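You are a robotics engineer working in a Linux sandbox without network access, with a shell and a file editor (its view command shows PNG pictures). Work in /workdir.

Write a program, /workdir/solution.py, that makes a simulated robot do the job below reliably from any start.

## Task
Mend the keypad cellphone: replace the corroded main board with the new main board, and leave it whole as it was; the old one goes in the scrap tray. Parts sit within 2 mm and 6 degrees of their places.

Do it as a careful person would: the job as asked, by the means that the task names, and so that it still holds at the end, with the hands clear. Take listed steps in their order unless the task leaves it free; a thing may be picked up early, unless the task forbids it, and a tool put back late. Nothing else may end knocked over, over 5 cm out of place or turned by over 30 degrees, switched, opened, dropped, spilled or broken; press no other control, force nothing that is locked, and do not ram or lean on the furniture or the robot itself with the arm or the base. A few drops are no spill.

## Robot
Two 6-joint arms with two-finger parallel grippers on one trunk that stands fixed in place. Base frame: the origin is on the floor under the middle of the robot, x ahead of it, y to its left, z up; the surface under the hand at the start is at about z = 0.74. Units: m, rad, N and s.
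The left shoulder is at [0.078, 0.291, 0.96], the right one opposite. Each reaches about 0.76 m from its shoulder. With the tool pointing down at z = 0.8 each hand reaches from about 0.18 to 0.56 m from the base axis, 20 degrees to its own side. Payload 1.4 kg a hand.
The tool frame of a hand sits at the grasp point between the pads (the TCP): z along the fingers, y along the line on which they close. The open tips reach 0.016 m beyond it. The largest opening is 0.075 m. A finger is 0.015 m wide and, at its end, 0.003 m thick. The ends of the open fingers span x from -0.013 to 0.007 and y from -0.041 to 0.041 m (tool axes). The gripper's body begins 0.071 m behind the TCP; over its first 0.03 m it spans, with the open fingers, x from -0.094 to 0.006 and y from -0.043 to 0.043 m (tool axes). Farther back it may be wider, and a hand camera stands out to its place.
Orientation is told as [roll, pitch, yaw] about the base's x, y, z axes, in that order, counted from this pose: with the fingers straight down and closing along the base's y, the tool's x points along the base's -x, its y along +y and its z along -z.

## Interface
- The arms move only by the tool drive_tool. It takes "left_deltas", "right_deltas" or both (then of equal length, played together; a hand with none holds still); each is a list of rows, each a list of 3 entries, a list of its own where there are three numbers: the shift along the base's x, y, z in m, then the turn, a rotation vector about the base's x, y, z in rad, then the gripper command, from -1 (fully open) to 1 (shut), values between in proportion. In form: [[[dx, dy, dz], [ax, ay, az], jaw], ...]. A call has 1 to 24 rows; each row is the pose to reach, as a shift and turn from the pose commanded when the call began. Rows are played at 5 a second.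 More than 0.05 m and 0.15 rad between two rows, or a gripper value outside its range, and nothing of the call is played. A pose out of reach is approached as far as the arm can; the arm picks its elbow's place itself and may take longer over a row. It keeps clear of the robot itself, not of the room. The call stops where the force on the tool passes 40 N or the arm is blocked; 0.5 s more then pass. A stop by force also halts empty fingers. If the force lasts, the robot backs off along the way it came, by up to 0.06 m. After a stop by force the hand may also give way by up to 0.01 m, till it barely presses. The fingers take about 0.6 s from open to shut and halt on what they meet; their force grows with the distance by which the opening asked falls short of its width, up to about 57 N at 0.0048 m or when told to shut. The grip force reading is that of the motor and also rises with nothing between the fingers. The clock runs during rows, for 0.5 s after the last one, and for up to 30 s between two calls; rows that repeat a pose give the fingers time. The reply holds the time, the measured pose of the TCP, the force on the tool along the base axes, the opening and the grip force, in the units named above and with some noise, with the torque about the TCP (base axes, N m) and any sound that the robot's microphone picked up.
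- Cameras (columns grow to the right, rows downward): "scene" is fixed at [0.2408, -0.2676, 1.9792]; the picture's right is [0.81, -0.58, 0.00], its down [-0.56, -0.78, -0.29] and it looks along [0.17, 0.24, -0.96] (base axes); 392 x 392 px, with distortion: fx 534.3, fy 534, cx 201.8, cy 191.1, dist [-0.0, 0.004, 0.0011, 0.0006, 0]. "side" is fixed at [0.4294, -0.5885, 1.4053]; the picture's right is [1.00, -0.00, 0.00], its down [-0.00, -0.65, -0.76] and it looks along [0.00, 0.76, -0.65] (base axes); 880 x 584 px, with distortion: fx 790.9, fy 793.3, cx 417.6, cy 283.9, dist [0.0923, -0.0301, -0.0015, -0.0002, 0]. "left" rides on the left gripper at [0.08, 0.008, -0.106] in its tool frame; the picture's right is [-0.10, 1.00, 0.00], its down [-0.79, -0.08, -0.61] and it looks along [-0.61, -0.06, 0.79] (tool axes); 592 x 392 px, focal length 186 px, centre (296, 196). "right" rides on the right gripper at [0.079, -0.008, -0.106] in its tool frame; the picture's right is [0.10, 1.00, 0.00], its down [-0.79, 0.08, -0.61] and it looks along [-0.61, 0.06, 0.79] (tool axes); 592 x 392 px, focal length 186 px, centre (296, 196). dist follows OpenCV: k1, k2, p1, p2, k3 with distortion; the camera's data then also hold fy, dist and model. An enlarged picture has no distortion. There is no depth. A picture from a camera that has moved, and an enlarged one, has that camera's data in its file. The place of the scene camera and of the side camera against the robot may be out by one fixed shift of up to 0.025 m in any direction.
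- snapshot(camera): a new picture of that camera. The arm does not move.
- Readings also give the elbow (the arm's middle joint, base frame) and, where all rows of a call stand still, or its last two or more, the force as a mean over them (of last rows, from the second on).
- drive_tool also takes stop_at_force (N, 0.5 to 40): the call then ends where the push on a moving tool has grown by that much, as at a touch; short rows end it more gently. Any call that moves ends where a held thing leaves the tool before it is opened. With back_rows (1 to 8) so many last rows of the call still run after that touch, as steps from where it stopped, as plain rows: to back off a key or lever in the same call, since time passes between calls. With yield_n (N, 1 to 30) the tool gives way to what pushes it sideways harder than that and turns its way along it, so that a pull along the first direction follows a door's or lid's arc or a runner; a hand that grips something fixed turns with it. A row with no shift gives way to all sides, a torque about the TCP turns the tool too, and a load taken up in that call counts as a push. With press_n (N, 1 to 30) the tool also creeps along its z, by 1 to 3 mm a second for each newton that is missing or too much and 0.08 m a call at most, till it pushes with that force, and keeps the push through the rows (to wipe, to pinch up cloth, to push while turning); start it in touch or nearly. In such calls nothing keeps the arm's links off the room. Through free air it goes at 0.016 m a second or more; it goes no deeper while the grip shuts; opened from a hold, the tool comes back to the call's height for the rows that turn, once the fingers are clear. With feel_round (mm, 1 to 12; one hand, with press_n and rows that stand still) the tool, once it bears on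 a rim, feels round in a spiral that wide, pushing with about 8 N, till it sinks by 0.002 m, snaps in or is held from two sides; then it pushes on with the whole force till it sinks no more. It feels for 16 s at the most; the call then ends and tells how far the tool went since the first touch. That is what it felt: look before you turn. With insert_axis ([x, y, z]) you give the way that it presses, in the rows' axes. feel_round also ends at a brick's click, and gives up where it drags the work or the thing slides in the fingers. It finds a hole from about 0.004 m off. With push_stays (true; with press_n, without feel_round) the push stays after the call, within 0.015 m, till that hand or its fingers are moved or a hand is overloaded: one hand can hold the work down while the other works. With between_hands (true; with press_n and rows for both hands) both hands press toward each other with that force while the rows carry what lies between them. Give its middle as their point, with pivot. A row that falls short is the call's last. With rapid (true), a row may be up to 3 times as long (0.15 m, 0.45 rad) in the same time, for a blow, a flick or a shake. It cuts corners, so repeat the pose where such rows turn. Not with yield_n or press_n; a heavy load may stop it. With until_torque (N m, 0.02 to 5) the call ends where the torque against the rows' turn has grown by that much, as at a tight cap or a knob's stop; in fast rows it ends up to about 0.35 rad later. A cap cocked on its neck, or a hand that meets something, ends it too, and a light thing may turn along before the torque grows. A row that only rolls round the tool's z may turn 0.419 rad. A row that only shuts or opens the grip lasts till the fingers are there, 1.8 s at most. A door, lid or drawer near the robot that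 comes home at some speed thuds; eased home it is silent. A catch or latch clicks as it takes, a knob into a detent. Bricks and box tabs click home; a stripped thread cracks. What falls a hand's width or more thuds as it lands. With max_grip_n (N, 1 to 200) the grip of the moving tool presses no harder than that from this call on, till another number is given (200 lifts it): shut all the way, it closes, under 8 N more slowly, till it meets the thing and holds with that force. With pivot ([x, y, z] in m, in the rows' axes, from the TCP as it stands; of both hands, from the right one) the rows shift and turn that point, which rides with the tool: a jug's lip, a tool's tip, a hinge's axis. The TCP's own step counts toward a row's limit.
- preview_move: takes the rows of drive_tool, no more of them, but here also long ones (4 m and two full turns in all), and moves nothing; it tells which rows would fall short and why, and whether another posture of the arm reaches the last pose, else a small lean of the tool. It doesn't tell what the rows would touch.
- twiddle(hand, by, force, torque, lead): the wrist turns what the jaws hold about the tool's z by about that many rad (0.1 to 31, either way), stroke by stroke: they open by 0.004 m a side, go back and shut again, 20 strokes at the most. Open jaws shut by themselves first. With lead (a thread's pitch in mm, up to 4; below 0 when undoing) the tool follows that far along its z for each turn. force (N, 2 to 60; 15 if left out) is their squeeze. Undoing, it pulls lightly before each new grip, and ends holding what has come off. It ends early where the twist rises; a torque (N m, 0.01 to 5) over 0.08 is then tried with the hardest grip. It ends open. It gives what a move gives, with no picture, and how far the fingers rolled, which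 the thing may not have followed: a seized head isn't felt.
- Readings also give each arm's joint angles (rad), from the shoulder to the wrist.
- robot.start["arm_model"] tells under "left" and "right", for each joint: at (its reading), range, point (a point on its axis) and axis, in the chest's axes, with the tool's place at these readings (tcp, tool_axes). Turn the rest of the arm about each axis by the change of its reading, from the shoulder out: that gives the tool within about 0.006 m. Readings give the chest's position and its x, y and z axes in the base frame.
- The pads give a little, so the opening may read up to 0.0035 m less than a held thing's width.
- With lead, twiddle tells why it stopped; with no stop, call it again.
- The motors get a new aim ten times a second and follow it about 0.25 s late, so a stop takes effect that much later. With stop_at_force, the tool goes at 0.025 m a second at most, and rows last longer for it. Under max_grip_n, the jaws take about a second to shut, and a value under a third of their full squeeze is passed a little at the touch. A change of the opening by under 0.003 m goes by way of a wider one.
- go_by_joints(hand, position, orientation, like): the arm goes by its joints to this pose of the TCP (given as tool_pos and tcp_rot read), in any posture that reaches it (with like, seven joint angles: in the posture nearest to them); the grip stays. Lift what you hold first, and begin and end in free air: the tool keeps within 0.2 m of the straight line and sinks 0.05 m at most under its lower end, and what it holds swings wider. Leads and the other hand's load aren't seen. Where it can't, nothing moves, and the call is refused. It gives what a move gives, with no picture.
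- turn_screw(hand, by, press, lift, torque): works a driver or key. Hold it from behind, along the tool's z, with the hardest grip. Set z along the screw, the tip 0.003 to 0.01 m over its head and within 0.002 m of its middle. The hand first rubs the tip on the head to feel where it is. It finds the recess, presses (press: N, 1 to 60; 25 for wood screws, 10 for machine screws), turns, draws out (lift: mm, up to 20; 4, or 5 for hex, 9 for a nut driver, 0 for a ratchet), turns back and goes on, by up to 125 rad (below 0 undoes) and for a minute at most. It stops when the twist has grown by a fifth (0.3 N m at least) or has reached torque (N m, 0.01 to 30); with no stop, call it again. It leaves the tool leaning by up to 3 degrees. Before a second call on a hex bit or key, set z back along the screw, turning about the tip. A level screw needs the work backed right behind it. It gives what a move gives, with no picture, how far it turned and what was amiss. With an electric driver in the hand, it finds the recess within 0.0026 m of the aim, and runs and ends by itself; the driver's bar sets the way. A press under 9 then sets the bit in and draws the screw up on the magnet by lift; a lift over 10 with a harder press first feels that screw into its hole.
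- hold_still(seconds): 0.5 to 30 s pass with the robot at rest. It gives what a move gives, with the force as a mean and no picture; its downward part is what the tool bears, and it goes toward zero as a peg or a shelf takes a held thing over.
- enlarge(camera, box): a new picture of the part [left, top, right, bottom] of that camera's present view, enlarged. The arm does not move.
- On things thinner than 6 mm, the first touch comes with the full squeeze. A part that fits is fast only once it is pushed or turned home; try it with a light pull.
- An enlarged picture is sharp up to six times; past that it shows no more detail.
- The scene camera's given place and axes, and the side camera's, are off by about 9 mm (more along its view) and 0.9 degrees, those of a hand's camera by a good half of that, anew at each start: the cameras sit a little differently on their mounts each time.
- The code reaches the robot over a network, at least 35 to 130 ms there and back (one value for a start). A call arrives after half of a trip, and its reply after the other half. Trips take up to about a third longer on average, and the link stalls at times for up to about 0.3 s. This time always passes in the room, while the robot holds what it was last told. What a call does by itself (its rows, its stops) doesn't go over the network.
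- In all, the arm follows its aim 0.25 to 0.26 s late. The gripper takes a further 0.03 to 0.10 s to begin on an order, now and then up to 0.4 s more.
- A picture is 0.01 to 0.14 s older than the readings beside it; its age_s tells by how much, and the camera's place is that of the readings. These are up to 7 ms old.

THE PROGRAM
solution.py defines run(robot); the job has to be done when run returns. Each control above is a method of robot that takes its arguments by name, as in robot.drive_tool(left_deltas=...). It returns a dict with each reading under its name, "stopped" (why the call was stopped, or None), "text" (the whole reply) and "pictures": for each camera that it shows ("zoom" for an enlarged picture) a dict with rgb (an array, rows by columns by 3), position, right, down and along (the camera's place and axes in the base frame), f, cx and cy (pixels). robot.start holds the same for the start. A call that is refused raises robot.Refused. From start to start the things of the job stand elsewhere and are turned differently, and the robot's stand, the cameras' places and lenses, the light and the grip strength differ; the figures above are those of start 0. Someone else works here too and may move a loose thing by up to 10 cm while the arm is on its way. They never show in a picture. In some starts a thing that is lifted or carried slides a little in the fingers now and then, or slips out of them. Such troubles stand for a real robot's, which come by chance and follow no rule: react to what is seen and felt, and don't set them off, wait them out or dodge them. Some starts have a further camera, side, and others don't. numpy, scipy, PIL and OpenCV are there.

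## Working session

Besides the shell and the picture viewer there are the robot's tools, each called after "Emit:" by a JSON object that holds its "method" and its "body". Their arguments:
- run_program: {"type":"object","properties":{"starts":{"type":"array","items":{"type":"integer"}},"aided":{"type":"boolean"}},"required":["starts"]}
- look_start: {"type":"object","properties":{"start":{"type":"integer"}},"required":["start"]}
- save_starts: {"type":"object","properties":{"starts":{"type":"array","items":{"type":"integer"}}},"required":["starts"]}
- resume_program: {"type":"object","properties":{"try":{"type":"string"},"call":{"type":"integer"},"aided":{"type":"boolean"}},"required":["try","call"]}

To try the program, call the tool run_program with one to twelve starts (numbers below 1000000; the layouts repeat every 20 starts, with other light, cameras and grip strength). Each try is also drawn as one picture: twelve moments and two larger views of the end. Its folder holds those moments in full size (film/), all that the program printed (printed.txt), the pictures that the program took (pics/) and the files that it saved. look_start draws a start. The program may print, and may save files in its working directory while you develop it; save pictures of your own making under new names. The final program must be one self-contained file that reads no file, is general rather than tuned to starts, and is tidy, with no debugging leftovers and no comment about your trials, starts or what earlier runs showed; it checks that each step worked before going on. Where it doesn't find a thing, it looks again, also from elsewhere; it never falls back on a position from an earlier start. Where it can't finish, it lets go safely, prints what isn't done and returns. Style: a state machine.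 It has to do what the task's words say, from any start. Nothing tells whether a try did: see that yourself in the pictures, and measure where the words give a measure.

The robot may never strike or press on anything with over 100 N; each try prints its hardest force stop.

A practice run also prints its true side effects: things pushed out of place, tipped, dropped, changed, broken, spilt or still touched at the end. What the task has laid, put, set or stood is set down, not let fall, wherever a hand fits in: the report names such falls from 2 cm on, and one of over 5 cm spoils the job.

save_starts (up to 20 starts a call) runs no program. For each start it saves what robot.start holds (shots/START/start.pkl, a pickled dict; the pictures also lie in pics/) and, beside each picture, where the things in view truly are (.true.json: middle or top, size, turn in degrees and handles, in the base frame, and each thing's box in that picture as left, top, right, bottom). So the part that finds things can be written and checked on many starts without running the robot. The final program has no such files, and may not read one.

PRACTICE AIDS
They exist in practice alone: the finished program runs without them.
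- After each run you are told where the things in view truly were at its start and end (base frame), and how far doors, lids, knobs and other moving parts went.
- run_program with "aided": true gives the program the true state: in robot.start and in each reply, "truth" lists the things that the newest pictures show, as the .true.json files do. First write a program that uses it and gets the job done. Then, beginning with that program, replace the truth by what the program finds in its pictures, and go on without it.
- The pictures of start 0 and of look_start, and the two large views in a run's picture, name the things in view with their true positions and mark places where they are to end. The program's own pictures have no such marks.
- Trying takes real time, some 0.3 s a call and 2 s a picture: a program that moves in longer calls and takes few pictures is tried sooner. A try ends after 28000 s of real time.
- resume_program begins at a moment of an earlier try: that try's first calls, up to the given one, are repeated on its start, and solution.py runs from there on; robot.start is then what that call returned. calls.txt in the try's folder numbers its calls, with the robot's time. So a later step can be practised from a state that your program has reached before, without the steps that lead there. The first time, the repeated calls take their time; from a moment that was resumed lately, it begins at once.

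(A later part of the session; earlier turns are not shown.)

```bash
cd /workdir/dev; sed -n 1,330p p6_task.py
```

```text
# ---------------------------------------------------------------- the job

WAITING_SPOTS = [shift(-110, 0, 7), shift(-190, 5), shift(-265, 5), shift(-190, -80), shift(135, 0, 7)]
SMALL_SPOTS = [shift(-85, -110), shift(-140, -110), shift(0, -120), shift(85, -110)]


def grasp_pose(part, yaw, pitch):
    """The tool's pose in the part's frame, with the lowest corner of the fingertips at the handle's height."""
    pose = turn(Z, yaw) @ turn(Y, -pitch) @ DOWN
    tip = moved(pose, Hand.TIP)
    pose[:3, 3] = np.array(HANDLING[part].handle) - [*tip.mean(axis=0)[:2], tip[:, 2].min()]
    return pose


class Repair:
    """The state machine: each state is a method that returns the next state."""
    SETBACKS, ROUNDS = 16, 80

    def __init__(self, robot):
        self.robot, self.world = robot, World()
        self.hands = [Hand(robot, "left"), Hand(robot, "right")]
        self.hand = self.part = self.purpose = self.place = self.grasp = self.width = self.slack = None
        self.clicked, self.checked, self.unsure = set(), set(), []
        self.setbacks = self.rounds = self.drags = 0
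        self.deeper = dict.fromkeys(HANDLING, 0.0)

    def run(self):
        state = self.begin
        while state:
            try:
                state = state()
            except (Trouble, self.robot.Refused) as trouble:
                print(f"{state.__name__}: {trouble}")
                self.setbacks += 1
                state = None if state == self.give_up else self.recover

    # planning

    def hindrance(self, part, place):
        """The topmost loose part that lies on this one or on the place that it is to go to."""
        world, order = self.world, list(HANDLING)
        for other in order:
            if other in (part, OLD) or other in self.checked or other not in world.lying:
                continue
            higher = (world[other] - world[part])[2, 3] > (-3 if order.index(other) < order.index(part) else 3)
            if higher and overlap(part, world[part], other, world[other]):
                if part is not FRAME or other not in RIDERS:
                    return other
            elif place is not None and overlap(part, place, other, world[other], 3):
                return other
        return None

    def free_spots(self, part):
        """Places where a part can wait with room for the fingers; the rests are kept for flat parts."""
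        world = self.world
        spots = SMALL_SPOTS if part in RIDERS else [spot for spot in WAITING_SPOTS if part is not COVER or not spot[2, 3]]
        return [spot for spot in spots if not any(
            overlap(part, spot, other, world[other], 14) for other in world.lying if other is not part)]

    def places(self):
        """Where the part may go, the best place first."""
        if self.purpose == "clear":
            return self.free_spots(self.part)
        if self.purpose == "fit":
            return [self.world.seat(self.part)]
        tray = self.world[TRAY]
        return [tray @ turn(Z, 180 * (abs(heading(tray)) > 90)) @ shift(-10, -9, 4)]

    def room(self, hand, tool):
        """The arm's room at a pose of the tool; below 0 where the camera or the gripper would hit something."""
        camera, body = moved(tool, CAMERA_BODY), moved(tool, Hand.BODY)
        clear = camera[2] - 16 > self.world.top(camera, 25, self.part)
        return hand.room(tool) if clear and np.all(body[:, 1] < LEAFLET_FOOT + 0.3 * body[:, 2]) else -1.0

    def finger_room(self, tool, width):
        """How much wider than the part the fingers can open at this pose without landing on something else."""
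        for slack in (16, 9):
            tips = [moved(tool, [x, side * ((width + slack) / 2 + y), z]) for side in (1, -1)
                    for x, y, z in ((4.7, 0, 16), (-4.7, 0, 15), (4.7, 3, 15), (-4.7, 3, 15), (-14, 5, 3), (5, 5, 3))]
            if all(self.world.top(tip, 0.5, self.part) < tip[2] + 0.5 for tip in tips):
                return slack
        return 0

    def plan(self, places, gripping=True):
        """Choose the hand and grasp that serve the part at all these places with the fingers most upright."""
        part, options = self.part, []
        for yaw, width in HANDLING[part].widths.items():
            slack = self.finger_room(places[0] @ grasp_pose(part, yaw, 0), width) if gripping else 16
            options += [(abs(pitch) + 3 * (yaw != 90) + 16 - slack, hand, grasp_pose(part, yaw, pitch), width, slack)
                        for hand in self.hands for pitch in range(-18, 58, 3) if slack]
        lowest = np.inf
        for cost, hand, grasp, width, slack in sorted(options, key=lambda option: option[0]):
            room = np.inf if cost < lowest else -1
            for tool in [shift(z=lift) @ place @ grasp for place in places for lift in (0, 32)]:
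                room = min(room, self.room(hand, tool)) if room > 0.02 else room
            cost += max(0, 1 - room / 0.16) * (24 if cost < 20 else 6)
            if room > 0.02 and cost < lowest:
                self.hand, self.grasp, self.width, self.slack, lowest = hand, grasp, width, slack, cost
        return lowest < np.inf

    def plan_move(self):
        """Choose a place and a grasp. A part that lies too far round is first turned part of the way, and one that
        leaves no room for the fingers is first dragged into the open."""
        part, start = self.part, self.world[self.part]
        for self.place in self.places():
            if self.plan([start, self.place]):
                return
        self.purpose = "clear"
        for share in (0, 0.5):
            for spot in self.free_spots(part):
                self.place = spot @ turn(Z, share * heading(start))
                if misfit(part, start, self.place)[0] > 25 and self.plan([start, self.place]):
                    return
        self.purpose = "drag"
        if not self.plan([levelled(start)], gripping=False):
            raise Trouble(f"no hand reaches the {part.name}")

    # looking

    def acquaint(self, hand):
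        """Calibrate a hand's camera and find the holder with it, from well above the phone."""
        for aside, back in ((0, 40), (40, 70), (-40, 70), (0, 110)):
            self.overlook(hand, (aside, -back))
            if (hand.calibrated or hand.calibrate()) and self.world.register(hand, [hand.snapshot()], 55):
                for other in self.hands:
                    if not other.registered:
                        other.offset = hand.offset
                hand.registered = True
                return
        raise Trouble(f"the {hand.name} camera doesn't make out its fingers and the holder")

    def overlook(self, hand, point):
        """Take a hand high over a point, or as near to it as the arm allows; tells whether it can."""
        views = [shift(point[0], point[1] - back, 105) @ turn(Z, 90) @ turn(Y, -pitch) @ DOWN
                 for back in (0, 50, 100) for pitch in range(0, 45, 5)]
        view = next((view for view in views if hand.room(view) > 0.05), None)
        if view is not None:
            self.make_way(hand)
            hand.rise(SAFE_HEIGHT)
            hand.go(view, (10, 10, 5), 2)
        return view is not None

    def make_way(self, hand):
        for other in self.hands:
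            if other is not hand:
                other.park()

    def find(self, thing):
        """Locate a thing from where the hand is, then from higher up, then with the hand out of the way."""
        world, hand = self.world, self.hand
        middle = world[thing][:2, 3]
        if not hand.parked:
            fit = world.look(hand, thing, 12)
            if fit.good and fit.support > 0.7 or world.scan(hand, thing, middle):
                return True
        for spot in [middle] + ([world[FRAME][:2, 3]] if thing in RIDERS else []):
            if hand.registered and self.overlook(hand, spot - (0, 40)):
                world.register(hand, [hand.snapshot()], 12)
                if world.scan(hand, thing, spot):
                    return True
        hand.park()
        return any(world.scan(camera, thing, spot) for spot in (middle, (0, -20), (200, -20), (-200, -20))
                   for camera in world.overseers)

    def fitted(self):
        part = self.part
        return self.purpose == "fit" and self.world.in_seat(part) and (part in self.clicked or part not in LATCHING)

    def holding(self):
        return self.world.held is not None and abs(self.hand.opening - self.width) < 3.5

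    def check_hold(self):
        if not self.holding():
            raise Trouble(f"the {self.part.name} slipped out of the fingers")

    def watch_held(self):
        """Locate the held part, which may have slid in the fingers; only one that is to be fitted has to be seen."""
        self.check_hold()
        if not any(self.world.look(self.hand, self.part, radius).good for radius in (6, 16)) and self.purpose == "fit":
            raise Trouble(f"the {self.part.name} isn't seen in the fingers")

    def check_below(self):
        """Make sure that what the held part is to cover is still in its seat."""
        world = self.world
        for part in {FRAME: (NEW,), COVER: (FRAME, *RIDERS)}.get(self.part, ()):
            fit = world.glimpse(self.hand, [self.hand.close_up(part.corners(world[part], 10))], part, world[part], 5)
            if fit.seen > 30 and fit.support < 0.35:
                self.checked -= set(STACK[STACK.index(part):])
                raise Trouble(f"the {part.name} isn't in its seat")

    # moving

    def hoist(self):
        """Raise the held part straight up until all of it clears everything; tells whether it got there."""
        hand, world, part = self.hand, self.world, self.part
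        height = max(HANDLING[self.part].lift, world.top(world[part][:3, 3], 40, part) + 8)
        for _ in range(4):
            if part.corners(world[part])[:, 2].min() > height - 5:
                return True
            raised = levelled(world[part])
            raised[2, 3] = height
            hand.go(raised @ inv(world.grip), (5, 2.5, 2.5), 3, 5.0)
            self.watch_held()
        return False

    def over(self, place):
        """Carry the held part to over a place."""
        self.hand.go(shift(z=HANDLING[self.part].lift - place[2, 3]) @ place @ inv(self.world.grip), (4, 3, 2), 3, 18.0)

    def put_aside(self):
        """Set down what is held and take the hand up."""
        hand, world, part = self.hand, self.world, self.part
        if self.holding():
            hand.go(shift(z=max(0, HANDLING[self.part].lift - world[part][2, 3])) @ hand.pose, (5, 3, 3), 4, 5.0)
            spots = [spot for spot in self.free_spots(part) if self.room(hand, spot @ inv(world.grip)) > 0]
            if spots:
                self.over(min(spots, key=lambda spot: norm((spot - world[part])[:2, 3])))
            if self.holding():
                hand.touch_down(70)
        if world.held:
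            self.unsure.append(part)
            if self.holding():
                world.leave()
            else:
                world.lose()
        if not hand.parked:
            hand.set_jaw(max(hand.opening, self.width) + 12)
            hand.rise(SAFE_HEIGHT)

    # states

    def begin(self):
        for hand in self.hands:
            hand.park()
        fixed = [Camera(self.robot, name) for name in ("scene", "side") if name in self.robot.start["pictures"]]
        bench = None
        for camera in fixed + self.hands:
            found = find_phone(camera) if camera in fixed or bench is None else None
            if found:
                bench = found[0] if bench is None else bench
                if camera in fixed:
                    camera.eye = found[1]
                    self.world.overseers.append(camera)
        if bench is None:
            raise Trouble("the phone isn't seen")
        for hand in self.hands:
            hand.bench = bench
        for thing in (TRAY, NEW):
            any(self.world.scan(camera, thing, self.world[thing][:2, 3]) for camera in self.world.overseers)
        return self.decide

    def decide(self):
        """Choose the next part to move: whatever hinders the part that is due is cleared away first."""
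        self.rounds += 1
        self.part = next((part for part in (OLD, *STACK) if part not in self.checked), None)
        if self.part is None:
            return self.finish
        if self.rounds > self.ROUNDS:
            return self.give_up
        if self.unsure or self.part in self.world.missing:
            self.part = self.unsure.pop() if self.unsure else self.part
            return self.seek
        self.purpose = "scrap" if self.part is OLD else "fit"
        if self.part is OLD and self.world.in_tray(OLD):
            return self.inspect_tray
        hindrance = self.hindrance(self.part, self.places()[0])
        for _ in STACK:
            if hindrance:
                self.part, self.purpose, hindrance = hindrance, "clear", self.hindrance(hindrance, None)
        return self.approach

    def seek(self):
        """Find a part that has fallen. A rider that isn't found may be hidden in the frame, until it is due."""
        part, world = self.part, self.world
        if self.find(part):
            if part is FRAME and not self.hand.parked:
                self.unsure += world.muster(self.hand)
        elif part not in RIDERS or FRAME in self.checked:
            raise Trouble(f"the {part.name} isn't found")
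        return self.decide

    def approach(self):
        """Hover over the part and look at it; this also checks a part that has just been fitted."""
        part, world = self.part, self.world
        checking = self.fitted() and self.plan([world[part]], gripping=False)
        if not checking:
            self.plan_move()
        hand, before = self.hand, world[part]
        hover = shift(z=32) @ levelled(before) @ self.grasp
        self.make_way(hand)
        if not hand.registered:
            self.acquaint(hand)
        if not hand.near(hover, (20, 60, 12)):
            hand.rise(SAFE_HEIGHT)
            hand.go(shift(z=max(0, SAFE_HEIGHT - moved(hover, Hand.TIP)[:, 2].min())) @ hover, (8, 8, 4), 2)
        hand.go(hover)
        if not self.find(part):
            raise Trouble(f"the {part.name} isn't found")
        if max(map(abs, misfit(part, world[part], before))) > 12 or not hand.near(hover, (25, 25, 10)):
            return self.decide
        if part is FRAME:
            self.unsure += world.muster(hand)
        if self.fitted() or part is OLD and world.in_tray(OLD):
            self.checked |= {part, *filter(world.riding, RIDERS if part is FRAME else ())}
        if checking or self.unsure or part in self.checked or world.riding(part):
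            return self.decide
        return self.drag if self.purpose == "drag" else self.reach

    def drag(self):
        """Put the shut fingers on the part and draw it away from the phone or toward the robot."""
        hand, part, world = self.hand, self.part, self.world
        outward = np.sign(world[part][0, 3])
        way = 28 * np.array([(outward, 0), (0, -1), (outward, -0.7)][self.drags % 3])
        self.drags += 1
        hand.set_jaw(2)
        above = levelled(world[part]) @ self.grasp
        above[:3, 3] += moved(world[part], [*HANDLING[part].handle[:2], part.size[2] + 5]) - moved(above, Hand.TIP).mean(axis=0)
        hand.go(above, (2, 3, 2), 4, 6.0)
        hand.touch_down(20)
        hand.push(3)
        hand.drive(np.r_[hand.bench[:3, :2] @ way, 0, 0, 0], 4.0)
        hand.rise(hand.tip_height + 32)
        hand.set_jaw(75)
        world[part] = shift(*0.8 * way) @ world[part]
        self.unsure.append(part)
        return self.decide

    def reach(self):
```

```bash
cd /workdir/dev; sed -n '331,$p' p6_task.py; cat dbg.py; cat build.sh; cat mkres.py
```

```text
        """Lower the open fingers round the part's handle, first to just over it."""
        hand, part, world = self.hand, self.part, self.world
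        hand.set_jaw(self.width + self.slack)
        for height, within in ((part.size[2] + 3, (1.5, 2.5, 1.2)), (0, (1.5, 1.0, 1.2))):
            grasp = shift(z=height - self.deeper[part]) @ self.grasp
            for _ in range(5):
                hand.go(world[part] @ grasp, within, 4, 6.0)
                if not world.look(hand, part).plausible:
                    raise Trouble(f"the {part.name} is lost from sight")
                if hand.near(world[part] @ grasp, np.array(within) * 1.5):
                    break
            else:
                raise Trouble(f"the fingers don't get round the {part.name}")
        return self.grip

    def grip(self):
        hand, part, world = self.hand, self.part, self.world
        hand.push(2 if part in (OLD, NEW) else -2)
        hand.set_jaw(0, max_grip_n=30)
        if abs(hand.opening - self.width) > 2.5:
            self.deeper[part] += 1.5 * np.sign(self.width - hand.opening)
            raise Trouble(f"the fingers closed to {hand.opening:.0f} mm on the {part.name}")
        world.look(hand, part)
        if part in LATCHING and moved(inv(world[part]) @ hand.pose, Hand.TIP)[:, 2].min() < 0.5:
            self.deeper[part] -= 1
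            raise Trouble(f"the fingers are too deep on the {part.name}")
        world.take(hand, part)
        self.clicked.discard(part)
        return self.carry

    def carry(self):
        """Take the part over its place; the height is checked again just before it comes over the phone."""
        world, part = self.world, self.part
        if not self.hoist():
            raise Trouble(f"the {part.name} doesn't come up")
        side = world[part][0, 3]
        if self.purpose == "fit" and abs(side) > 90:
            self.over(shift(np.sign(side) * 68) @ self.place)
            self.watch_held()
            self.hoist()
            self.check_below()
        for _ in range(3):
            self.over(self.place)
            self.watch_held()
            if self.purpose != "scrap":
                return self.fit if self.purpose == "fit" else self.set_down
            if not any(world.scan(camera, TRAY, world[TRAY][:2, 3]) for camera in [self.hand] + world.overseers):
                break
            self.place = self.places()[0]
            if norm((self.place - world[part])[:2, 3]) < 20:
                return self.set_down
        raise Trouble("the scrap tray isn't under the hand")

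    def set_down(self):
        hand, world = self.hand, self.world
        self.over(self.place)
        hand.go(shift(z=9) @ self.place @ inv(world.grip), (3, 3, 1.5), 3, 8.0)
        self.check_hold()
        if not hand.touch_down(25):
            raise Trouble(f"the {self.part.name} meets no ground")
        return self.release

    def fit(self):
        """Lower the part by sight while it is over its seat, and rub round where it catches on a rim."""
        hand, part, world = self.hand, self.part, self.world
        seat, guide, play = self.place, *HANDLING[part][1:3]
        hand.lag, hand.sounds = np.zeros(6), ""
        last, wiggles = np.eye(4), 0
        for _ in range(26):
            pose = world[part]
            beside, lowest, highest = misfit(part, pose, seat)
            height = pose[2, 3] - seat[2, 3]
            if beside < 1.5 and highest < 3.0:
                return self.press
            if lowest > guide + 1.5:
                hand.lag = np.zeros(6)
            if beside > play + 2.5 and lowest < guide + 0.5:
                hand.push(lowest - guide - 6)
            elif hand.lag[2] < -6.5 and beside < play + 0.8 and wiggles < 5:
                wiggles += 1
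                hand.wiggle(1.6 + 0.5 * wiggles)
            else:
                free = beside < play or height < guide - 3 or abs(height - guide) < 1.2 and beside < play + 0.8
                sink = min(height + 1, 3.5) if free else np.clip(0.6 * (lowest - guide - 2.5), 0, 5)
                sink = min(sink, (8 if beside < play + 0.8 else 3) + hand.lag[2])
                gain = 1.4 if norm((pose - last)[:2, 3]) < 0.35 and beside < 2.5 else 0.8
                hand.step(shift(z=height - sink / gain) @ seat @ inv(world.grip), gain)
            last = pose
            self.watch_held()
        raise Trouble(f"the {part.name} doesn't go into its seat")

    def press(self):
        hand, part = self.hand, self.part
        for depth in (16, 28) if part in LATCHING else (8,):
            hand.press(depth)
            if "snap" in hand.sounds or "click" in hand.sounds:
                self.clicked.add(part)
                break
        else:
            self.deeper[part] -= 0.7 * (part in LATCHING)
        self.world[part] = self.place
        return self.release

    def release(self):
        hand = self.hand
        self.world.leave()
        hand.sounds = ""
        hand.set_jaw(self.width + 12)
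        hand.rise(hand.tip_height + 28)
        if "pop" in hand.sounds:
            self.clicked.discard(self.part)
        if self.part is FRAME:
            self.unsure += self.world.missing
        return self.decide

    def inspect_tray(self):
        """See that the corroded board lies in the tray, with one camera for both."""
        world, hand = self.world, self.hand
        if world.overseers:
            hand.park()
        for camera in world.overseers + [hand]:
            if camera is hand:
                self.overlook(hand, world[TRAY][:2, 3] - (0, 30))
            if all(world.scan(camera, thing, world[TRAY][:2, 3]) for thing in (TRAY, OLD)):
                if world.in_tray(OLD):
                    self.checked.add(OLD)
                return self.decide
        self.unsure.append(OLD)
        raise Trouble("the corroded board isn't seen in the tray")

    def recover(self):
        """After a setback: put down what is held, get clear, and go on from what is where."""
        if self.setbacks > self.SETBACKS:
            return self.give_up
        if self.hand is None:
            return self.begin
        self.put_aside()
        self.unsure = list(self.world.missing) + self.unsure
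        return self.decide

    def finish(self):
        """Take the hands away, and look once more into the tray."""
        world = self.world
        for hand in self.hands:
            hand.park()
        for camera in world.overseers:
            if all(world.scan(camera, thing, world[TRAY][:2, 3]) for thing in (TRAY, OLD)) and not world.in_tray(OLD):
                self.checked.discard(OLD)
                return self.decide
        print("The phone has its new main board and is closed; the corroded board is in the scrap tray.")
        return None

    def give_up(self):
        print("Not done:", ", ".join(f"{part.name} not in place" for part in (OLD, *STACK) if part not in self.checked))
        if self.hand:
            self.put_aside()
            self.hand.park()


def run(robot):
    Repair(robot).run()


# ---- dev logging
import time as _t
np.set_printoptions(precision=1,suppress=True,linewidth=220)
_T={'t':0,'n':0}
def _wrap(cls,name,after):
    f=getattr(cls,name)
    def g(*a,**k):
        r=f(*a,**k); after(r,*a,**k); return r
    g.__name__=name; setattr(cls,name,g)
_locate=locate
_last={}
_rec=[]
def locate(pictures,model,guesses,screen,*a):
    f=_locate(pictures,model,guesses,screen,*a); _last[FRAME if model.name==FRAME.name else model]=f
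    _rec.append(dict(n=_T['n'],pics=[(p.seq,p.gains) for p in pictures],model=_nm(model),guesses=guesses,hulls=screen.hulls,things=[(p,_nm(m)) for p,m in screen.things],args=a,pose=f.pose,support=f.support,count=f.count))
    return f
_T['p']=0
def _seq(r,*a,**k): r.seq=_T['p']; _T['p']+=1
_wrap(Camera,'snapshot',_seq); _wrap(Camera,'enlarge',_seq)
def _nm(m): return ('frame' if len(m.boxes)>3 else 'bare') if m.name==FRAME.name and m is not FRAME else {BENCH:'bench',COVER:'cover',FRAME:'frame',OLD:'old',NEW:'new',TRAY:'tray',BATTERY:'bat',SPEAKER:'spk'}[m]
def _look(r,w,hand,thing,radius=6):
    b,f=_last.pop('reg',Fit(0)),_last[thing]
    ref=w.seat(thing) if thing in HANDLING and norm(w[thing][:2,3])<(70 if thing in RIDERS else 40) else np.eye(4)
    print(f"  #{_T['n']} look {_nm(thing)} b{b.support:.2f}/{b.count} p{f.support:.2f}/{f.count}",twist(inv(ref)@w[thing]),'tool',moved(inv(w[thing])@hand.pose,Hand.TIP.mean(0)),f'lag {hand.lag[2]:.0f} Fz',hand.reply[hand.name+'_contact_force'][2],'' if r.good else 'NOT SEEN')
_wrap(World,'look',_look)
def _reg(r,w,hand,p,rad):
    c=[x for x in _rec if x['n']==_T['n'] and x['model']=='bench']; x=max(c,key=lambda x:x['support']*x['count']**.5); _last['reg']=Fit(0,x['count']/max(x['support'],.01),x['count'])
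_wrap(World,'register',_reg)
_wrap(World,'muster',lambda r,w,h: print(f"  #{_T['n']} muster {[_nm(m) for m in r]}",[f"{_last[m].support:.2f}/{_last[m].count}" for m in RIDERS if m in _last],''))
_wrap(Repair,'check_below',lambda r,s: print(f"  #{_T['n']} below",[f"{_last[m].support:.2f}/{_last[m].count}" for m in {FRAME: (NEW,), COVER: (FRAME, *RIDERS)}.get(s.part, ())]))
_wrap(World,'scan',lambda r,w,c,t,m: print(f"  #{_T['n']} scan {c.name} {_nm(t)} {r} {_last[t].support:.2f}/{_last[t].count}",twist(w[t])))
def _play(r,h,ch,**k):
    _T['t']=h.reply['time_s']
    x=[x for x in h.reply['text'].split('\n') if not x.startswith(('left_','right_','time_s','chest')) and 'allow a turn' not in x and x.strip()]
    if x: print(f"  #{_T['n']} >",h.name,str(x)[:260],'F',h.reply[h.name+'_contact_force'])
_wrap(Hand,'play',_play)
_wrap(Hand,'wiggle',lambda r,h,q: print('  wiggle',q))
_wrap(Hand,'calibrate',lambda r,h: print('  calibrate',h.name,r,h.mount[:3,3],f"{_last['f'].support:.2f}/{_last['f'].count}"))
_ff=find_fingers
def find_fingers(*a):
    _last['f']=_ff(*a); return _last['f']
_wrap(Repair,'acquaint',lambda r,s,h: print('  bench',twist(h.bench),'offset',h.offset,'lean',twist(h.lean)[3:],f'{_last["reg"].support:.2f}/{_last["reg"].count}'))
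_wrap(Repair,'plan',lambda r,s,p,**k: r and print('  plan',s.hand.name,f'yaw {heading(s.grasp@DOWN):.0f} pitch {tilt(s.grasp@DOWN):.0f} room',[round(s.hand.room(q@s.grasp),2) for q in p],s.slack))
for _n in 'begin seek drag approach reach grip carry set_down fit press release inspect_tray recover finish give_up'.split():
    def _mk(n,f):
        def g(s):
            _states[_T['n'],n]=_dump(s)
            print(f"#{_T['n']} t={_T['t']:.0f} {n.upper()}",_nm(s.part) if s.part else '',s.purpose or ''); return f(s)
        g.__name__=n; return g
    setattr(Repair,_n,_mk(_n,getattr(Repair,_n)))
_states={}
_ALL=dict(bench=BENCH,cover=COVER,frame=FRAME,old=OLD,new=NEW,tray=TRAY,bat=BATTERY,spk=SPEAKER)
import pickle,io
class _P(pickle.Pickler):
    def persistent_id(s,o):
        if isinstance(o,Model): return _nm(o)
        if isinstance(o,_Count): return 'robot'
        if isinstance(o,Picture): return 'pic'
        if isinstance(o,dict) and 'text' in o: return 'reply'
        if isinstance(o,Camera): return 'cam:'+o.name
def _dump(s):
    b=io.BytesIO(); cams=s.hands+s.world.overseers
    _P(b).dump((dict(vars(s),world=None),vars(s.world),{c.name:{k:v for k,v in vars(c).items() if k not in('arm','wide')} for c in cams},{c.name:(c.wide.gains,c.wide.f,c.wide.centre,c.wide.width,c.wide.height) for c in cams})); return b.getvalue()
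def _load(robot,blob):
    cams={n:(Hand if n in('left','right') else Camera).__new__(Hand if n in('left','right') else Camera) for n in('left','right','scene','side')}
    class U(pickle.Unpickler):
        def persistent_load(s,p): return _ALL[p] if p in _ALL else cams[p[4:]] if p[:4]=='cam:' else dict(robot=robot,reply=robot.start).get(p)
    a,w,c,pics=U(io.BytesIO(blob)).load()
    s=Repair.__new__(Repair); vars(s).update(a); s.world=World(); vars(s.world).update(w)
    for n in c:
        vars(cams[n]).update(c[n]); p=cams[n].wide=Picture.__new__(Picture); p.gains,p.f,p.centre,p.width,p.height=pics[n]
        if n in('left','right'): cams[n].arm=Arm(_START,n)
    return s
_RESUME=None
class _Count:
    def __init__(s,r): s._r=r; s.start=r.start; s.Refused=r.Refused
    def __getattr__(s,n):
        def f(**k):
            r=getattr(s._r,n)(**k); _T['n']+=1; return r
        return f
_print=print; _log=[]
def print(*a): _log.append(' '.join(str(x) for x in a))
def run(robot):
    try:
        if _RESUME:
            s=_load(_Count(robot),_RESUME[1]); s.begin=getattr(s,_RESUME[0]); s.run()
        else: Repair(_Count(robot)).run()
    finally:
        pickle.dump(_rec,open('rec.pkl','wb')); pickle.dump(_states,open('states.pkl','wb'))
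        if not _RESUME: pickle.dump({k:robot.start[k] for k in('arm_model','chest position','chest axes')},open('start.pkl','wb'))
        open('log.txt','w').write('\n'.join(_log)+'\n')
        _print('\n'.join(l for l in _log if not l.startswith(('#','  ')))[-420:])
#!/bin/bash
cd /workdir/dev; cat p1_base.py p2a_model.py p2b_parts.py p3_vision.py p4_arm.py p5_world.py p6_task.py "$@" > ../solution.py; python3 -m pyflakes ../solution.py 2>/dev/null; python3 -c "import sys; sys.path.insert(0,'/workdir'); import solution"
# mkres.py RUNDIR call state -> res.py (append after dbg.py)
import sys,pickle,glob
d=glob.glob('/workdir/runs/'+sys.argv[1])[0]; S=pickle.load(open(d+'/states.pkl','rb'))
open('res.py','w').write(f"\n_RESUME=({sys.argv[3]!r},{S[int(sys.argv[2]),sys.argv[3]]!r})\n_START=pickle.loads({open(d+'/start.pkl','rb').read()!r})\n")
```

```bash
cd /workdir/dev; cat x4.py; cat lg.sh sm.py; ls ../runs | tail -30
```

```text
def run(robot):
    L,R=Hand(robot,'left'),Hand(robot,'right')
    for h in (L,R): h.park()
    import re
    for h,ys in ((L,(60,160,230,300,380)),(R,(-60,-200))):
      for yaw,pitch in ((45,0),(-45,0),(45,25),(100,0)):
        out=[]
        for y in ys:
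            rows=[]; xs=[330]+list(range(300,60,-12))
            for x in xs:
                c=gap(h.reading(),shift(x,y,770)@turn(Z,yaw)@turn(Y,-pitch)@DOWN); rows.append([(c[:3]/1000).tolist(),c[3:].tolist(),-1])
            t=robot.preview_move(**{h.name+'_deltas':rows})['text']
            if y==230 and yaw==45 and pitch==0: print(t[:700])
            m=re.search(r'rows? (\d+)',t); w=re.search(r'row \d+: ([a-z0-9 ]{5,22})',t)
            out.append(f"{y}:{xs[int(m.group(1))-1] if m else '-'}{'B' if 'body' in t[:400] else w.group(1)[:8] if w else ''}")
        print(h.name,yaw,pitch,*out)
#!/bin/bash
# lg.sh RUNPREFIX [from-pattern] [n]  : compact log
f=$(ls -d /workdir/runs/$1* | head -1)/log.txt
awk -v p="${2:-BEGIN}" '$0~p{f=1} f' $f | sed 's/  */ /g; s/look //; s/\[ /[/g' | cut -c1-170 | head -${3:-400}
# one-line-per-state summary of runs
import sys,glob,re
for a in sys.argv[1:]:
  for d in sorted(glob.glob(f'/workdir/runs/{a}*')):
    try: L=open(d+'/log.txt').read().splitlines()
    except FileNotFoundError: print(d,'no log'); continue
    out=[];cur=None
    for l in L:
        if l.startswith('#'):
            w=l.split(); out.append([w[2][:3]+(':'+w[3][:3] if len(w)>3 and w[2] in('APPROACH',) else '')+(w[0] if w[2] in ('APPROACH','FIT') else ''),0,''])
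        elif ' look ' in l: out[-1][1]+=1; out[-1][2]+='?'*('NOT SEEN' in l)
        elif ' scan ' in l: out[-1][2]+='s' if 'True' in l else 'S'
        elif 'wiggle' in l: out[-1][2]+='w'
        elif 'plan' in l: w=l.split(); out[-1][2]+=f'({w[1][0]}{w[3]}/{w[5]})'
        elif ' > ' in l:
            m=re.search(r"heard: ([a-z ,]*)",l); out[-1][2]+=f"<{m.group(1)}>" if m else ''
            if 'stopped' in l or not m: out[-1][2]+='<'+l.split('[',1)[1][:90]+'>'
        elif 'calibrate' in l: out[-1][2]+='c'+l.split()[-1]+('' if 'True' in l else '!')
        elif not l.startswith(' '): out[-1][2]+=' {'+l[:90]+'}'
    print(d.split('/')[-1],' '.join(f'{a}{"." +str(b) if b>1 else ""}{c}' for a,b,c in out)); print()
006_start0
007_start0
008_start0
009_start0
010_start0
011_start12
011_start2
012_start12
013_start12
014_start12
015_start0
016_start0
017_start0
017_start11
017_start2
017_start4
018_start21
018_start22
018_start24
019_start21
019_start22
019_start23
019_start25
019_start26
019_start27
020_start6
021_start6
022_start25
022_start26
023_start5
```

```bash
cd /workdir/dev; cat x3.py; cat y9.py; cat rp.py; nproc; free -g
```

```text
import pickle
def run(robot):
    np.set_printoptions(precision=2,suppress=True,linewidth=200)
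    s=Repair(robot); s.begin(); h=s.hand=s.hands[0]; w=s.world
    s.part=COVER; s.plan([w[COVER]]); pitch=tilt(s.grasp@DOWN)
    s.acquaint(h)
    goal=shift(0,16,62)@turn(Z,90)@turn(Y,-pitch)@DOWN
    rng=np.random.default_rng(1); log=[]
    def look(): w.register(h,[h.close_up(BENCH.corners(np.eye(4),3))],5); return gap(h.pose,goal)
    def J(): return h.arm.forward(np.array(h.reply['left_joint angles'])[Arm.JOINTS])[1]
    B=np.kron(np.eye(2),h.bench[:3,:3])
    for rep in range(7):
        for v in range(3):
            h.go(shift(-40,0,16)@goal,(8,8,4),1); h.go(shift(0,0,16)@goal,(4,3,2),3,18.)
            E=[]
            for k in range(12):
                e=look(); E.append(e)
                if e[2]>-0.5: break
                height=-e[2]
                if v==0:
                    beside=np.abs(e[:2]).max()+60*abs(e[5])
                    free=beside<.8 or height<1.2 and beside<1.6
                    sink=3.5 if free else np.clip(.6*(height-2.5),0,5)
                    c=e*.8; c[2]=-sink; h.drive(B@c)
                else:
                    j=J(); eb=B@e
                    sink=np.clip(.4*height,1.8,4) if v==1 else np.clip(.3*height,1.0,4)
                    if k==0: c=eb.copy()
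                    else: c=j[:,3:]@np.linalg.solve(j[[0,1,5],3:],eb[[0,1,5]])*.9
                    c[2]-=sink+(c[2] if k==0 else 0); h.drive(c)
            log.append((v,np.array(E)))
    pickle.dump(log,open('x.pkl','wb')); print('pitch',pitch)
# registration test: lying NEW on rests / lying frame => scatter of its bench pose
import vt,rp,sys
from rp import *
BS=BENCH.carrying([(SHELL,np.zeros(3))])
def empty(r):
    g=inv(r['guesses'][0])
    return not any(m in('old','new','frame','bare','cover') and norm((g@p)[:2,3])<45 and (g@p)[2,3]<28 for p,m in r['things'])
def reg(R,r,shell):
    M=BS if shell and empty(r) else BENCH
    pics,sc=R.pics(r),R.screen(r); fit=Fit(r['guesses'][0]); view=r['guesses'][0]; a=r['args']; radius=a[1]-4
    for lifts in ([0],[-1,1,-2,2]):
        if fit.support<.78:
            o=locate(pics,M,[view@shift(z=l*(2.5+radius/6)) for l in lifts],sc,*a); fit=o if o.merit>fit.merit+.3 else fit
    return fit
for run,ns in (('019_start23',[140,145,149,153]),('019_start25',[132,138,141,145,149]),('019_start22',[142,147,153,159,162,168,171,175]),('019_start26',[151,156]),('019_start22',[185,191,193,197,199,203,207,215,221,229,237])):
    R=Run(run)
    for n in ns:
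        r=[x for x in R.rec if x['n']==n and x['model']=='bench'][0]; q=R.get(n,'new'); out=''
        for pw,sh in ((0,0),(0,1),(1,0),(1,1),(.6,1)):
            vt.POW=pw; f=reg(R,r,sh); t=twist(inv(f.pose)@q['pose'])
            out+=f' | {f.support:.2f} {t[0]:5.1f} {t[1]:4.1f} {t[2]:4.1f}'
        print(run[-2:],n,out)
# replay helpers: R=Run(n); R.show([(call,'old'),...])
from vt import *
import pickle
FULL=FRAME.carrying([(BATTERY,np.array([0,-23.2,2.7])),(SPEAKER,np.array([0,45,2.7]))])
MOD=dict(bench=BENCH,cover=COVER,frame=FULL,bare=FRAME,old=OLD,new=NEW,tray=TRAY,bat=BATTERY,spk=SPEAKER)
class Run:
    def __init__(s,n):
        s.d=rd(n); s.rec=pickle.load(open(s.d+'/rec.pkl','rb'))
        s.files=[f[:-4] for f in sorted(glob.glob(s.d+'/pics/*.png'),key=lambda f:int(os.path.basename(f).split('_')[0])) if '/000_' not in f]
    def get(s,n,m): return [r for r in s.rec if r['n']==n and r['model']==m][-1]
    def pics(s,r): return [Picture(shot(s.files[q]),g) for q,g in r['pics']]
    def screen(s,r,M=MOD): return Screen(r['hulls'],[(p,M[m]) for p,m in r['things']])
    def again(s,r,M=MOD): return locate(s.pics(r),M[r['model']],r['guesses'],s.screen(r,M),*r['args'])
    def im(s,n,ms,k=1.35,wide=False,redo=False):
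        im=None
        for m in ms.split():
            r=s.get(n,m); p=sorted(s.pics(r),key=lambda p:p.f*(1 if wide else -1))[0]
            pose=r['pose']
            if redo: f=s.again(r); pose=f.pose; print(n,m,round(f.support,2),f.count)
            a=draw(p,[(MOD[m],pose)],s.screen(r),k)
            if im is None: im=a; base=draw(p,[],None,k)
            else: d=(a!=base).any(2); im[d]=a[d]
        cv2.putText(im,f'#{n}',(4,16),0,.5,(0,255,255),1); return im
if __name__=='__main__':
    R=Run(int(sys.argv[1]) if sys.argv[1].isdigit() else sys.argv[1])
    save([R.im(int(a.split(':')[0]),a.split(':')[1].replace(',',' '),float(os.environ.get('K',1.35)),'w' in a.split(':')[2:],'r' in a.split(':')[2:]) for a in sys.argv[2:]],int(os.environ.get('C',2)))
2
               total        used        free      shared  buff/cache   available
Mem:               3           0           3           0           0           3
Swap:              0           0           0
```

```bash
cd /workdir/dev; ./lg.sh 019_start25 '#203 ' 42; head -c 1500 ../runs/019_start25/calls.txt; ls ../runs/019_start25
```

```text
 #203 frame b0.89/201 p0.87/273 [-0.8 -1.3 16.2 -0.4 -0.1 -0. ] tool [-0.1 16. 2.6] lag 1 Fz -1.6 
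#203 t=234 FIT frame fit
 #205 frame b0.87/195 p0.89/277 [-0.8 -1.3 12.5 -0.6 0.3 -0. ] tool [-0.1 15.9 2.7] lag 0 Fz -0.3 
 #207 frame b0.86/184 p0.86/269 [1.1 0.7 11.3 0.1 0.3 -0. ] tool [-0.1 16. 2.5] lag 0 Fz -0.3 
 #209 frame b0.89/193 p0.87/270 [-0.8 -0.4 9.2 -0. 0.1 -0.1] tool [-0.1 16.1 2.4] lag 1 Fz -1.9 
 #211 frame b0.85/187 p0.88/273 [-0.8 -0.4 9.1 0.2 -0.2 -0. ] tool [-0.1 16. 2.5] lag 0 Fz 0.6 
 #213 frame b0.86/183 p0.87/272 [1.5 0.8 11.2 0.2 0.1 -0.1] tool [-0.1 16. 2.5] lag -2 Fz -0.1 
 #215 frame b0.88/190 p0.87/270 [1.6 0.1 10.5 0.1 -0.2 0.1] tool [-0.1 16. 2.5] lag -0 Fz -1.3 
 #217 frame b0.87/186 p0.88/280 [-0.1 -0.8 9.4 -0.1 0.6 -0. ] tool [-0.1 16.1 2.5] lag 1 Fz -0.7 
 #219 frame b0.82/194 p0.87/270 [1.1 -0. 6.8 0.2 -0.5 -0. ] tool [-0.1 16. 2.5] lag -1 Fz -0.1 
 #221 frame b0.84/199 p0.85/266 [1.1 -0.1 6.8 0. -0.4 -0.1] tool [-0.1 16. 2.5] lag -4 Fz 3.0 
 #223 frame b0.84/198 p0.87/271 [1.1 -0.1 6.8 -0.1 -0.1 -0.1] tool [-0.1 16. 2.5] lag -7 Fz 5.4 
 wiggle 2.1
 #225 frame b0.83/204 p0.86/269 [1.1 0.1 6.8 -0.2 -0.3 -0.2] tool [-0.1 16. 2.6] lag -8 Fz 3.8 
 wiggle 2.6
 #227 frame b0.80/194 p0.84/264 [1.1 0.1 6.8 -0.1 -0.5 -0.2] tool [-0.1 16. 2.5] lag -8 Fz 2.5 
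 wiggle 3.1
 #229 frame b0.83/198 p0.88/277 [1.2 0.2 6.8 -0.1 -0.5 -0.1] tool [-0.2 16. 2.6] lag -8 Fz 4.1 
 wiggle 3.6
 #231 frame b0.82/193 p0.86/270 [1.2 0.2 6.9 0. -0.7 -0.2] tool [-0.1 16. 2.5] lag -8 Fz 3.5 
 wiggle 4.1
 #233 frame b0.84/202 p0.87/271 [1.2 0.3 6.8 -0.2 -0.5 -0.2] tool [-0.2 16. 2.6] lag -7 Fz 4.3 
 #235 frame b0.82/192 p0.88/273 [1.4 0.4 6.7 0.1 -0.3 0.3] tool [-0.1 16. 2.5] lag -8 Fz 4.2 
 #237 frame b0.82/192 p0.85/264 [1.3 0.3 6.8 0. -0.1 0.2] tool [-0.1 16. 2.5] lag -3 Fz 1.2 
 #239 frame b0.82/193 p0.88/274 [1.2 0.3 6.7 -0.1 -0.1 0.1] tool [-0.1 16. 2.6] lag -7 Fz 2.8 
 #241 frame b0.80/187 p0.86/268 [1. 0.1 6.7 0.3 -0.1 0.1] tool [-0.1 16. 2.5] lag -8 Fz 3.9 
 #243 frame b0.79/186 p0.88/275 [1. 0.1 6.6 0.2 -0.3 -0.1] tool [-0.1 16. 2.6] lag -8 Fz 4.8 
 #245 frame b0.84/198 p0.88/275 [0.9 0.1 6.8 -0.1 -0.3 0.1] tool [-0.1 16. 2.5] lag -8 Fz 3.1 
 #247 frame b0.82/199 p0.86/269 [0.7 0.1 6.6 -0.1 -0.1 0.1] tool [-0.1 16. 2.5] lag -8 Fz 3.5 
 #249 frame b0.82/199 p0.88/273 [0.6 0. 6.6 -0.1 0. 0. ] tool [-0.1 16. 2.6] lag -8 Fz 3.5 
 #251 frame b0.81/205 p0.89/278 [0.4 -0. 6.6 -0.1 0.2 0. ] tool [-0.1 16. 2.5] lag -8 Fz 4.5 
 #253 frame b0.81/198 p0.88/274 [0.3 -0.1 6.6 0. -0.2 0. ] tool [-0.1 16. 2.6] lag -8 Fz 3.8 
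 #255 frame b0.83/206 p0.89/279 [-1.4 0.1 4.3 0.3 -0.4 -0. ] tool [-0.2 16. 2.5] lag -6 Fz 1.6 
fit: the inner frame doesn't go into its seat
#255 t=300 RECOVER frame fit
#279 t=325 SEEK frame fit
 #281 frame b0.79/230 p0.85/280 [-109.5 3.8 6.6 0.4 -0.4 -0.2] tool [-0.2 16.5 49.6] lag 3 Fz -1.0 
 #282 muster [] ['1.00/129', '0.88/69'] 
#282 t=325 APPROACH frame fit
 plan left yaw 90 pitch 0 room [0.63, 0.48] 16
 #286 frame b0.78/214 p0.85/281 [-109.5 3.8 6.6 0.5 -0.7 -0.2] tool [1.7 16.1 36.1] lag -0 Fz 1.2 
 #287 muster [] ['0.98/127', '0.92/72'] 
1 1.9 s drive_tool
2 5.2 s drive_tool
3 5.4 s snapshot
4 5.5 s enlarge
5 6.4 s snapshot
6 6.6 s enlarge
7 7.5 s enlarge
8 8.5 s enlarge
9 8.9 s enlarge
10 11.1 s enlarge
11 14.6 s drive_tool
12 15.5 s drive_tool
13 15.6 s enlarge
14 17.8 s drive_tool
15 18.6 s drive_tool
16 18.7 s enlarge
17 19.5 s snapshot
18 22.4 s drive_tool
19 22.5 s enlarge
20 24.3 s drive_tool
21 25.5 s drive_tool
22 26.3 s drive_tool
23 26.4 s enlarge
24 28.5 s drive_tool
25 28.6 s enlarge
26 30.1 s drive_tool
27 31.7 s drive_tool
28 31.9 s enlarge
29 34.1 s drive_tool
30 34.9 s drive_tool
31 35.0 s enlarge
32 38.5 s drive_tool
33 39.3 s drive_tool
34 39.4 s enlarge
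35 39.6 s snapshot
36 42.2 s drive_tool
37 43.8 s drive_tool
38 44.9 s drive_tool
39 45.7 s drive_tool
40 46.5 s drive_tool
41 47.3 s drive_tool
42 48.2 s drive_tool
43 49.0 s drive_tool
44 50.0 s drive_tool
45 51.1 s drive_tool
46 52.3 s drive_tool
47 53.3 s drive_tool
48 54.6 s drive_tool
49 56.9 s drive_tool
50 57.0 s enlarge
51 58.1 s enlarge
52 59.6 s drive_tool
53 61.0 s drive_tool
54 61.9 s drive_tool
55 62.0 s enlarge
56 64.8 s drive_tool
57 65.7 s drive_tool
58 65.8 s enlarge
59 68.7 s drive_tool
60 70.1 s drive_tool
61 70.4 s enlarge
62 72.7 s drive_tool
63 73.5 s drive_tool
64 73.7 s enlarge
65 76.5 s drive_tool
66 76.6 s enlarge
67 76.7 s snapshot
68 79.2 s drive_tool
69 80.6 s drive_tool
70 81.6 s drive_tool
71 82.4 s drive_tool
72 83.3 s drive_tool
73 84.1 s drive_tool
74 84.9 s drive_tool
75 85.8 s drive_tool
76 86.8 s drive_calls.txt
film
film.png
log.txt
pics
printed.txt
rec.pkl
solution.py
start.pkl
states.pkl
```

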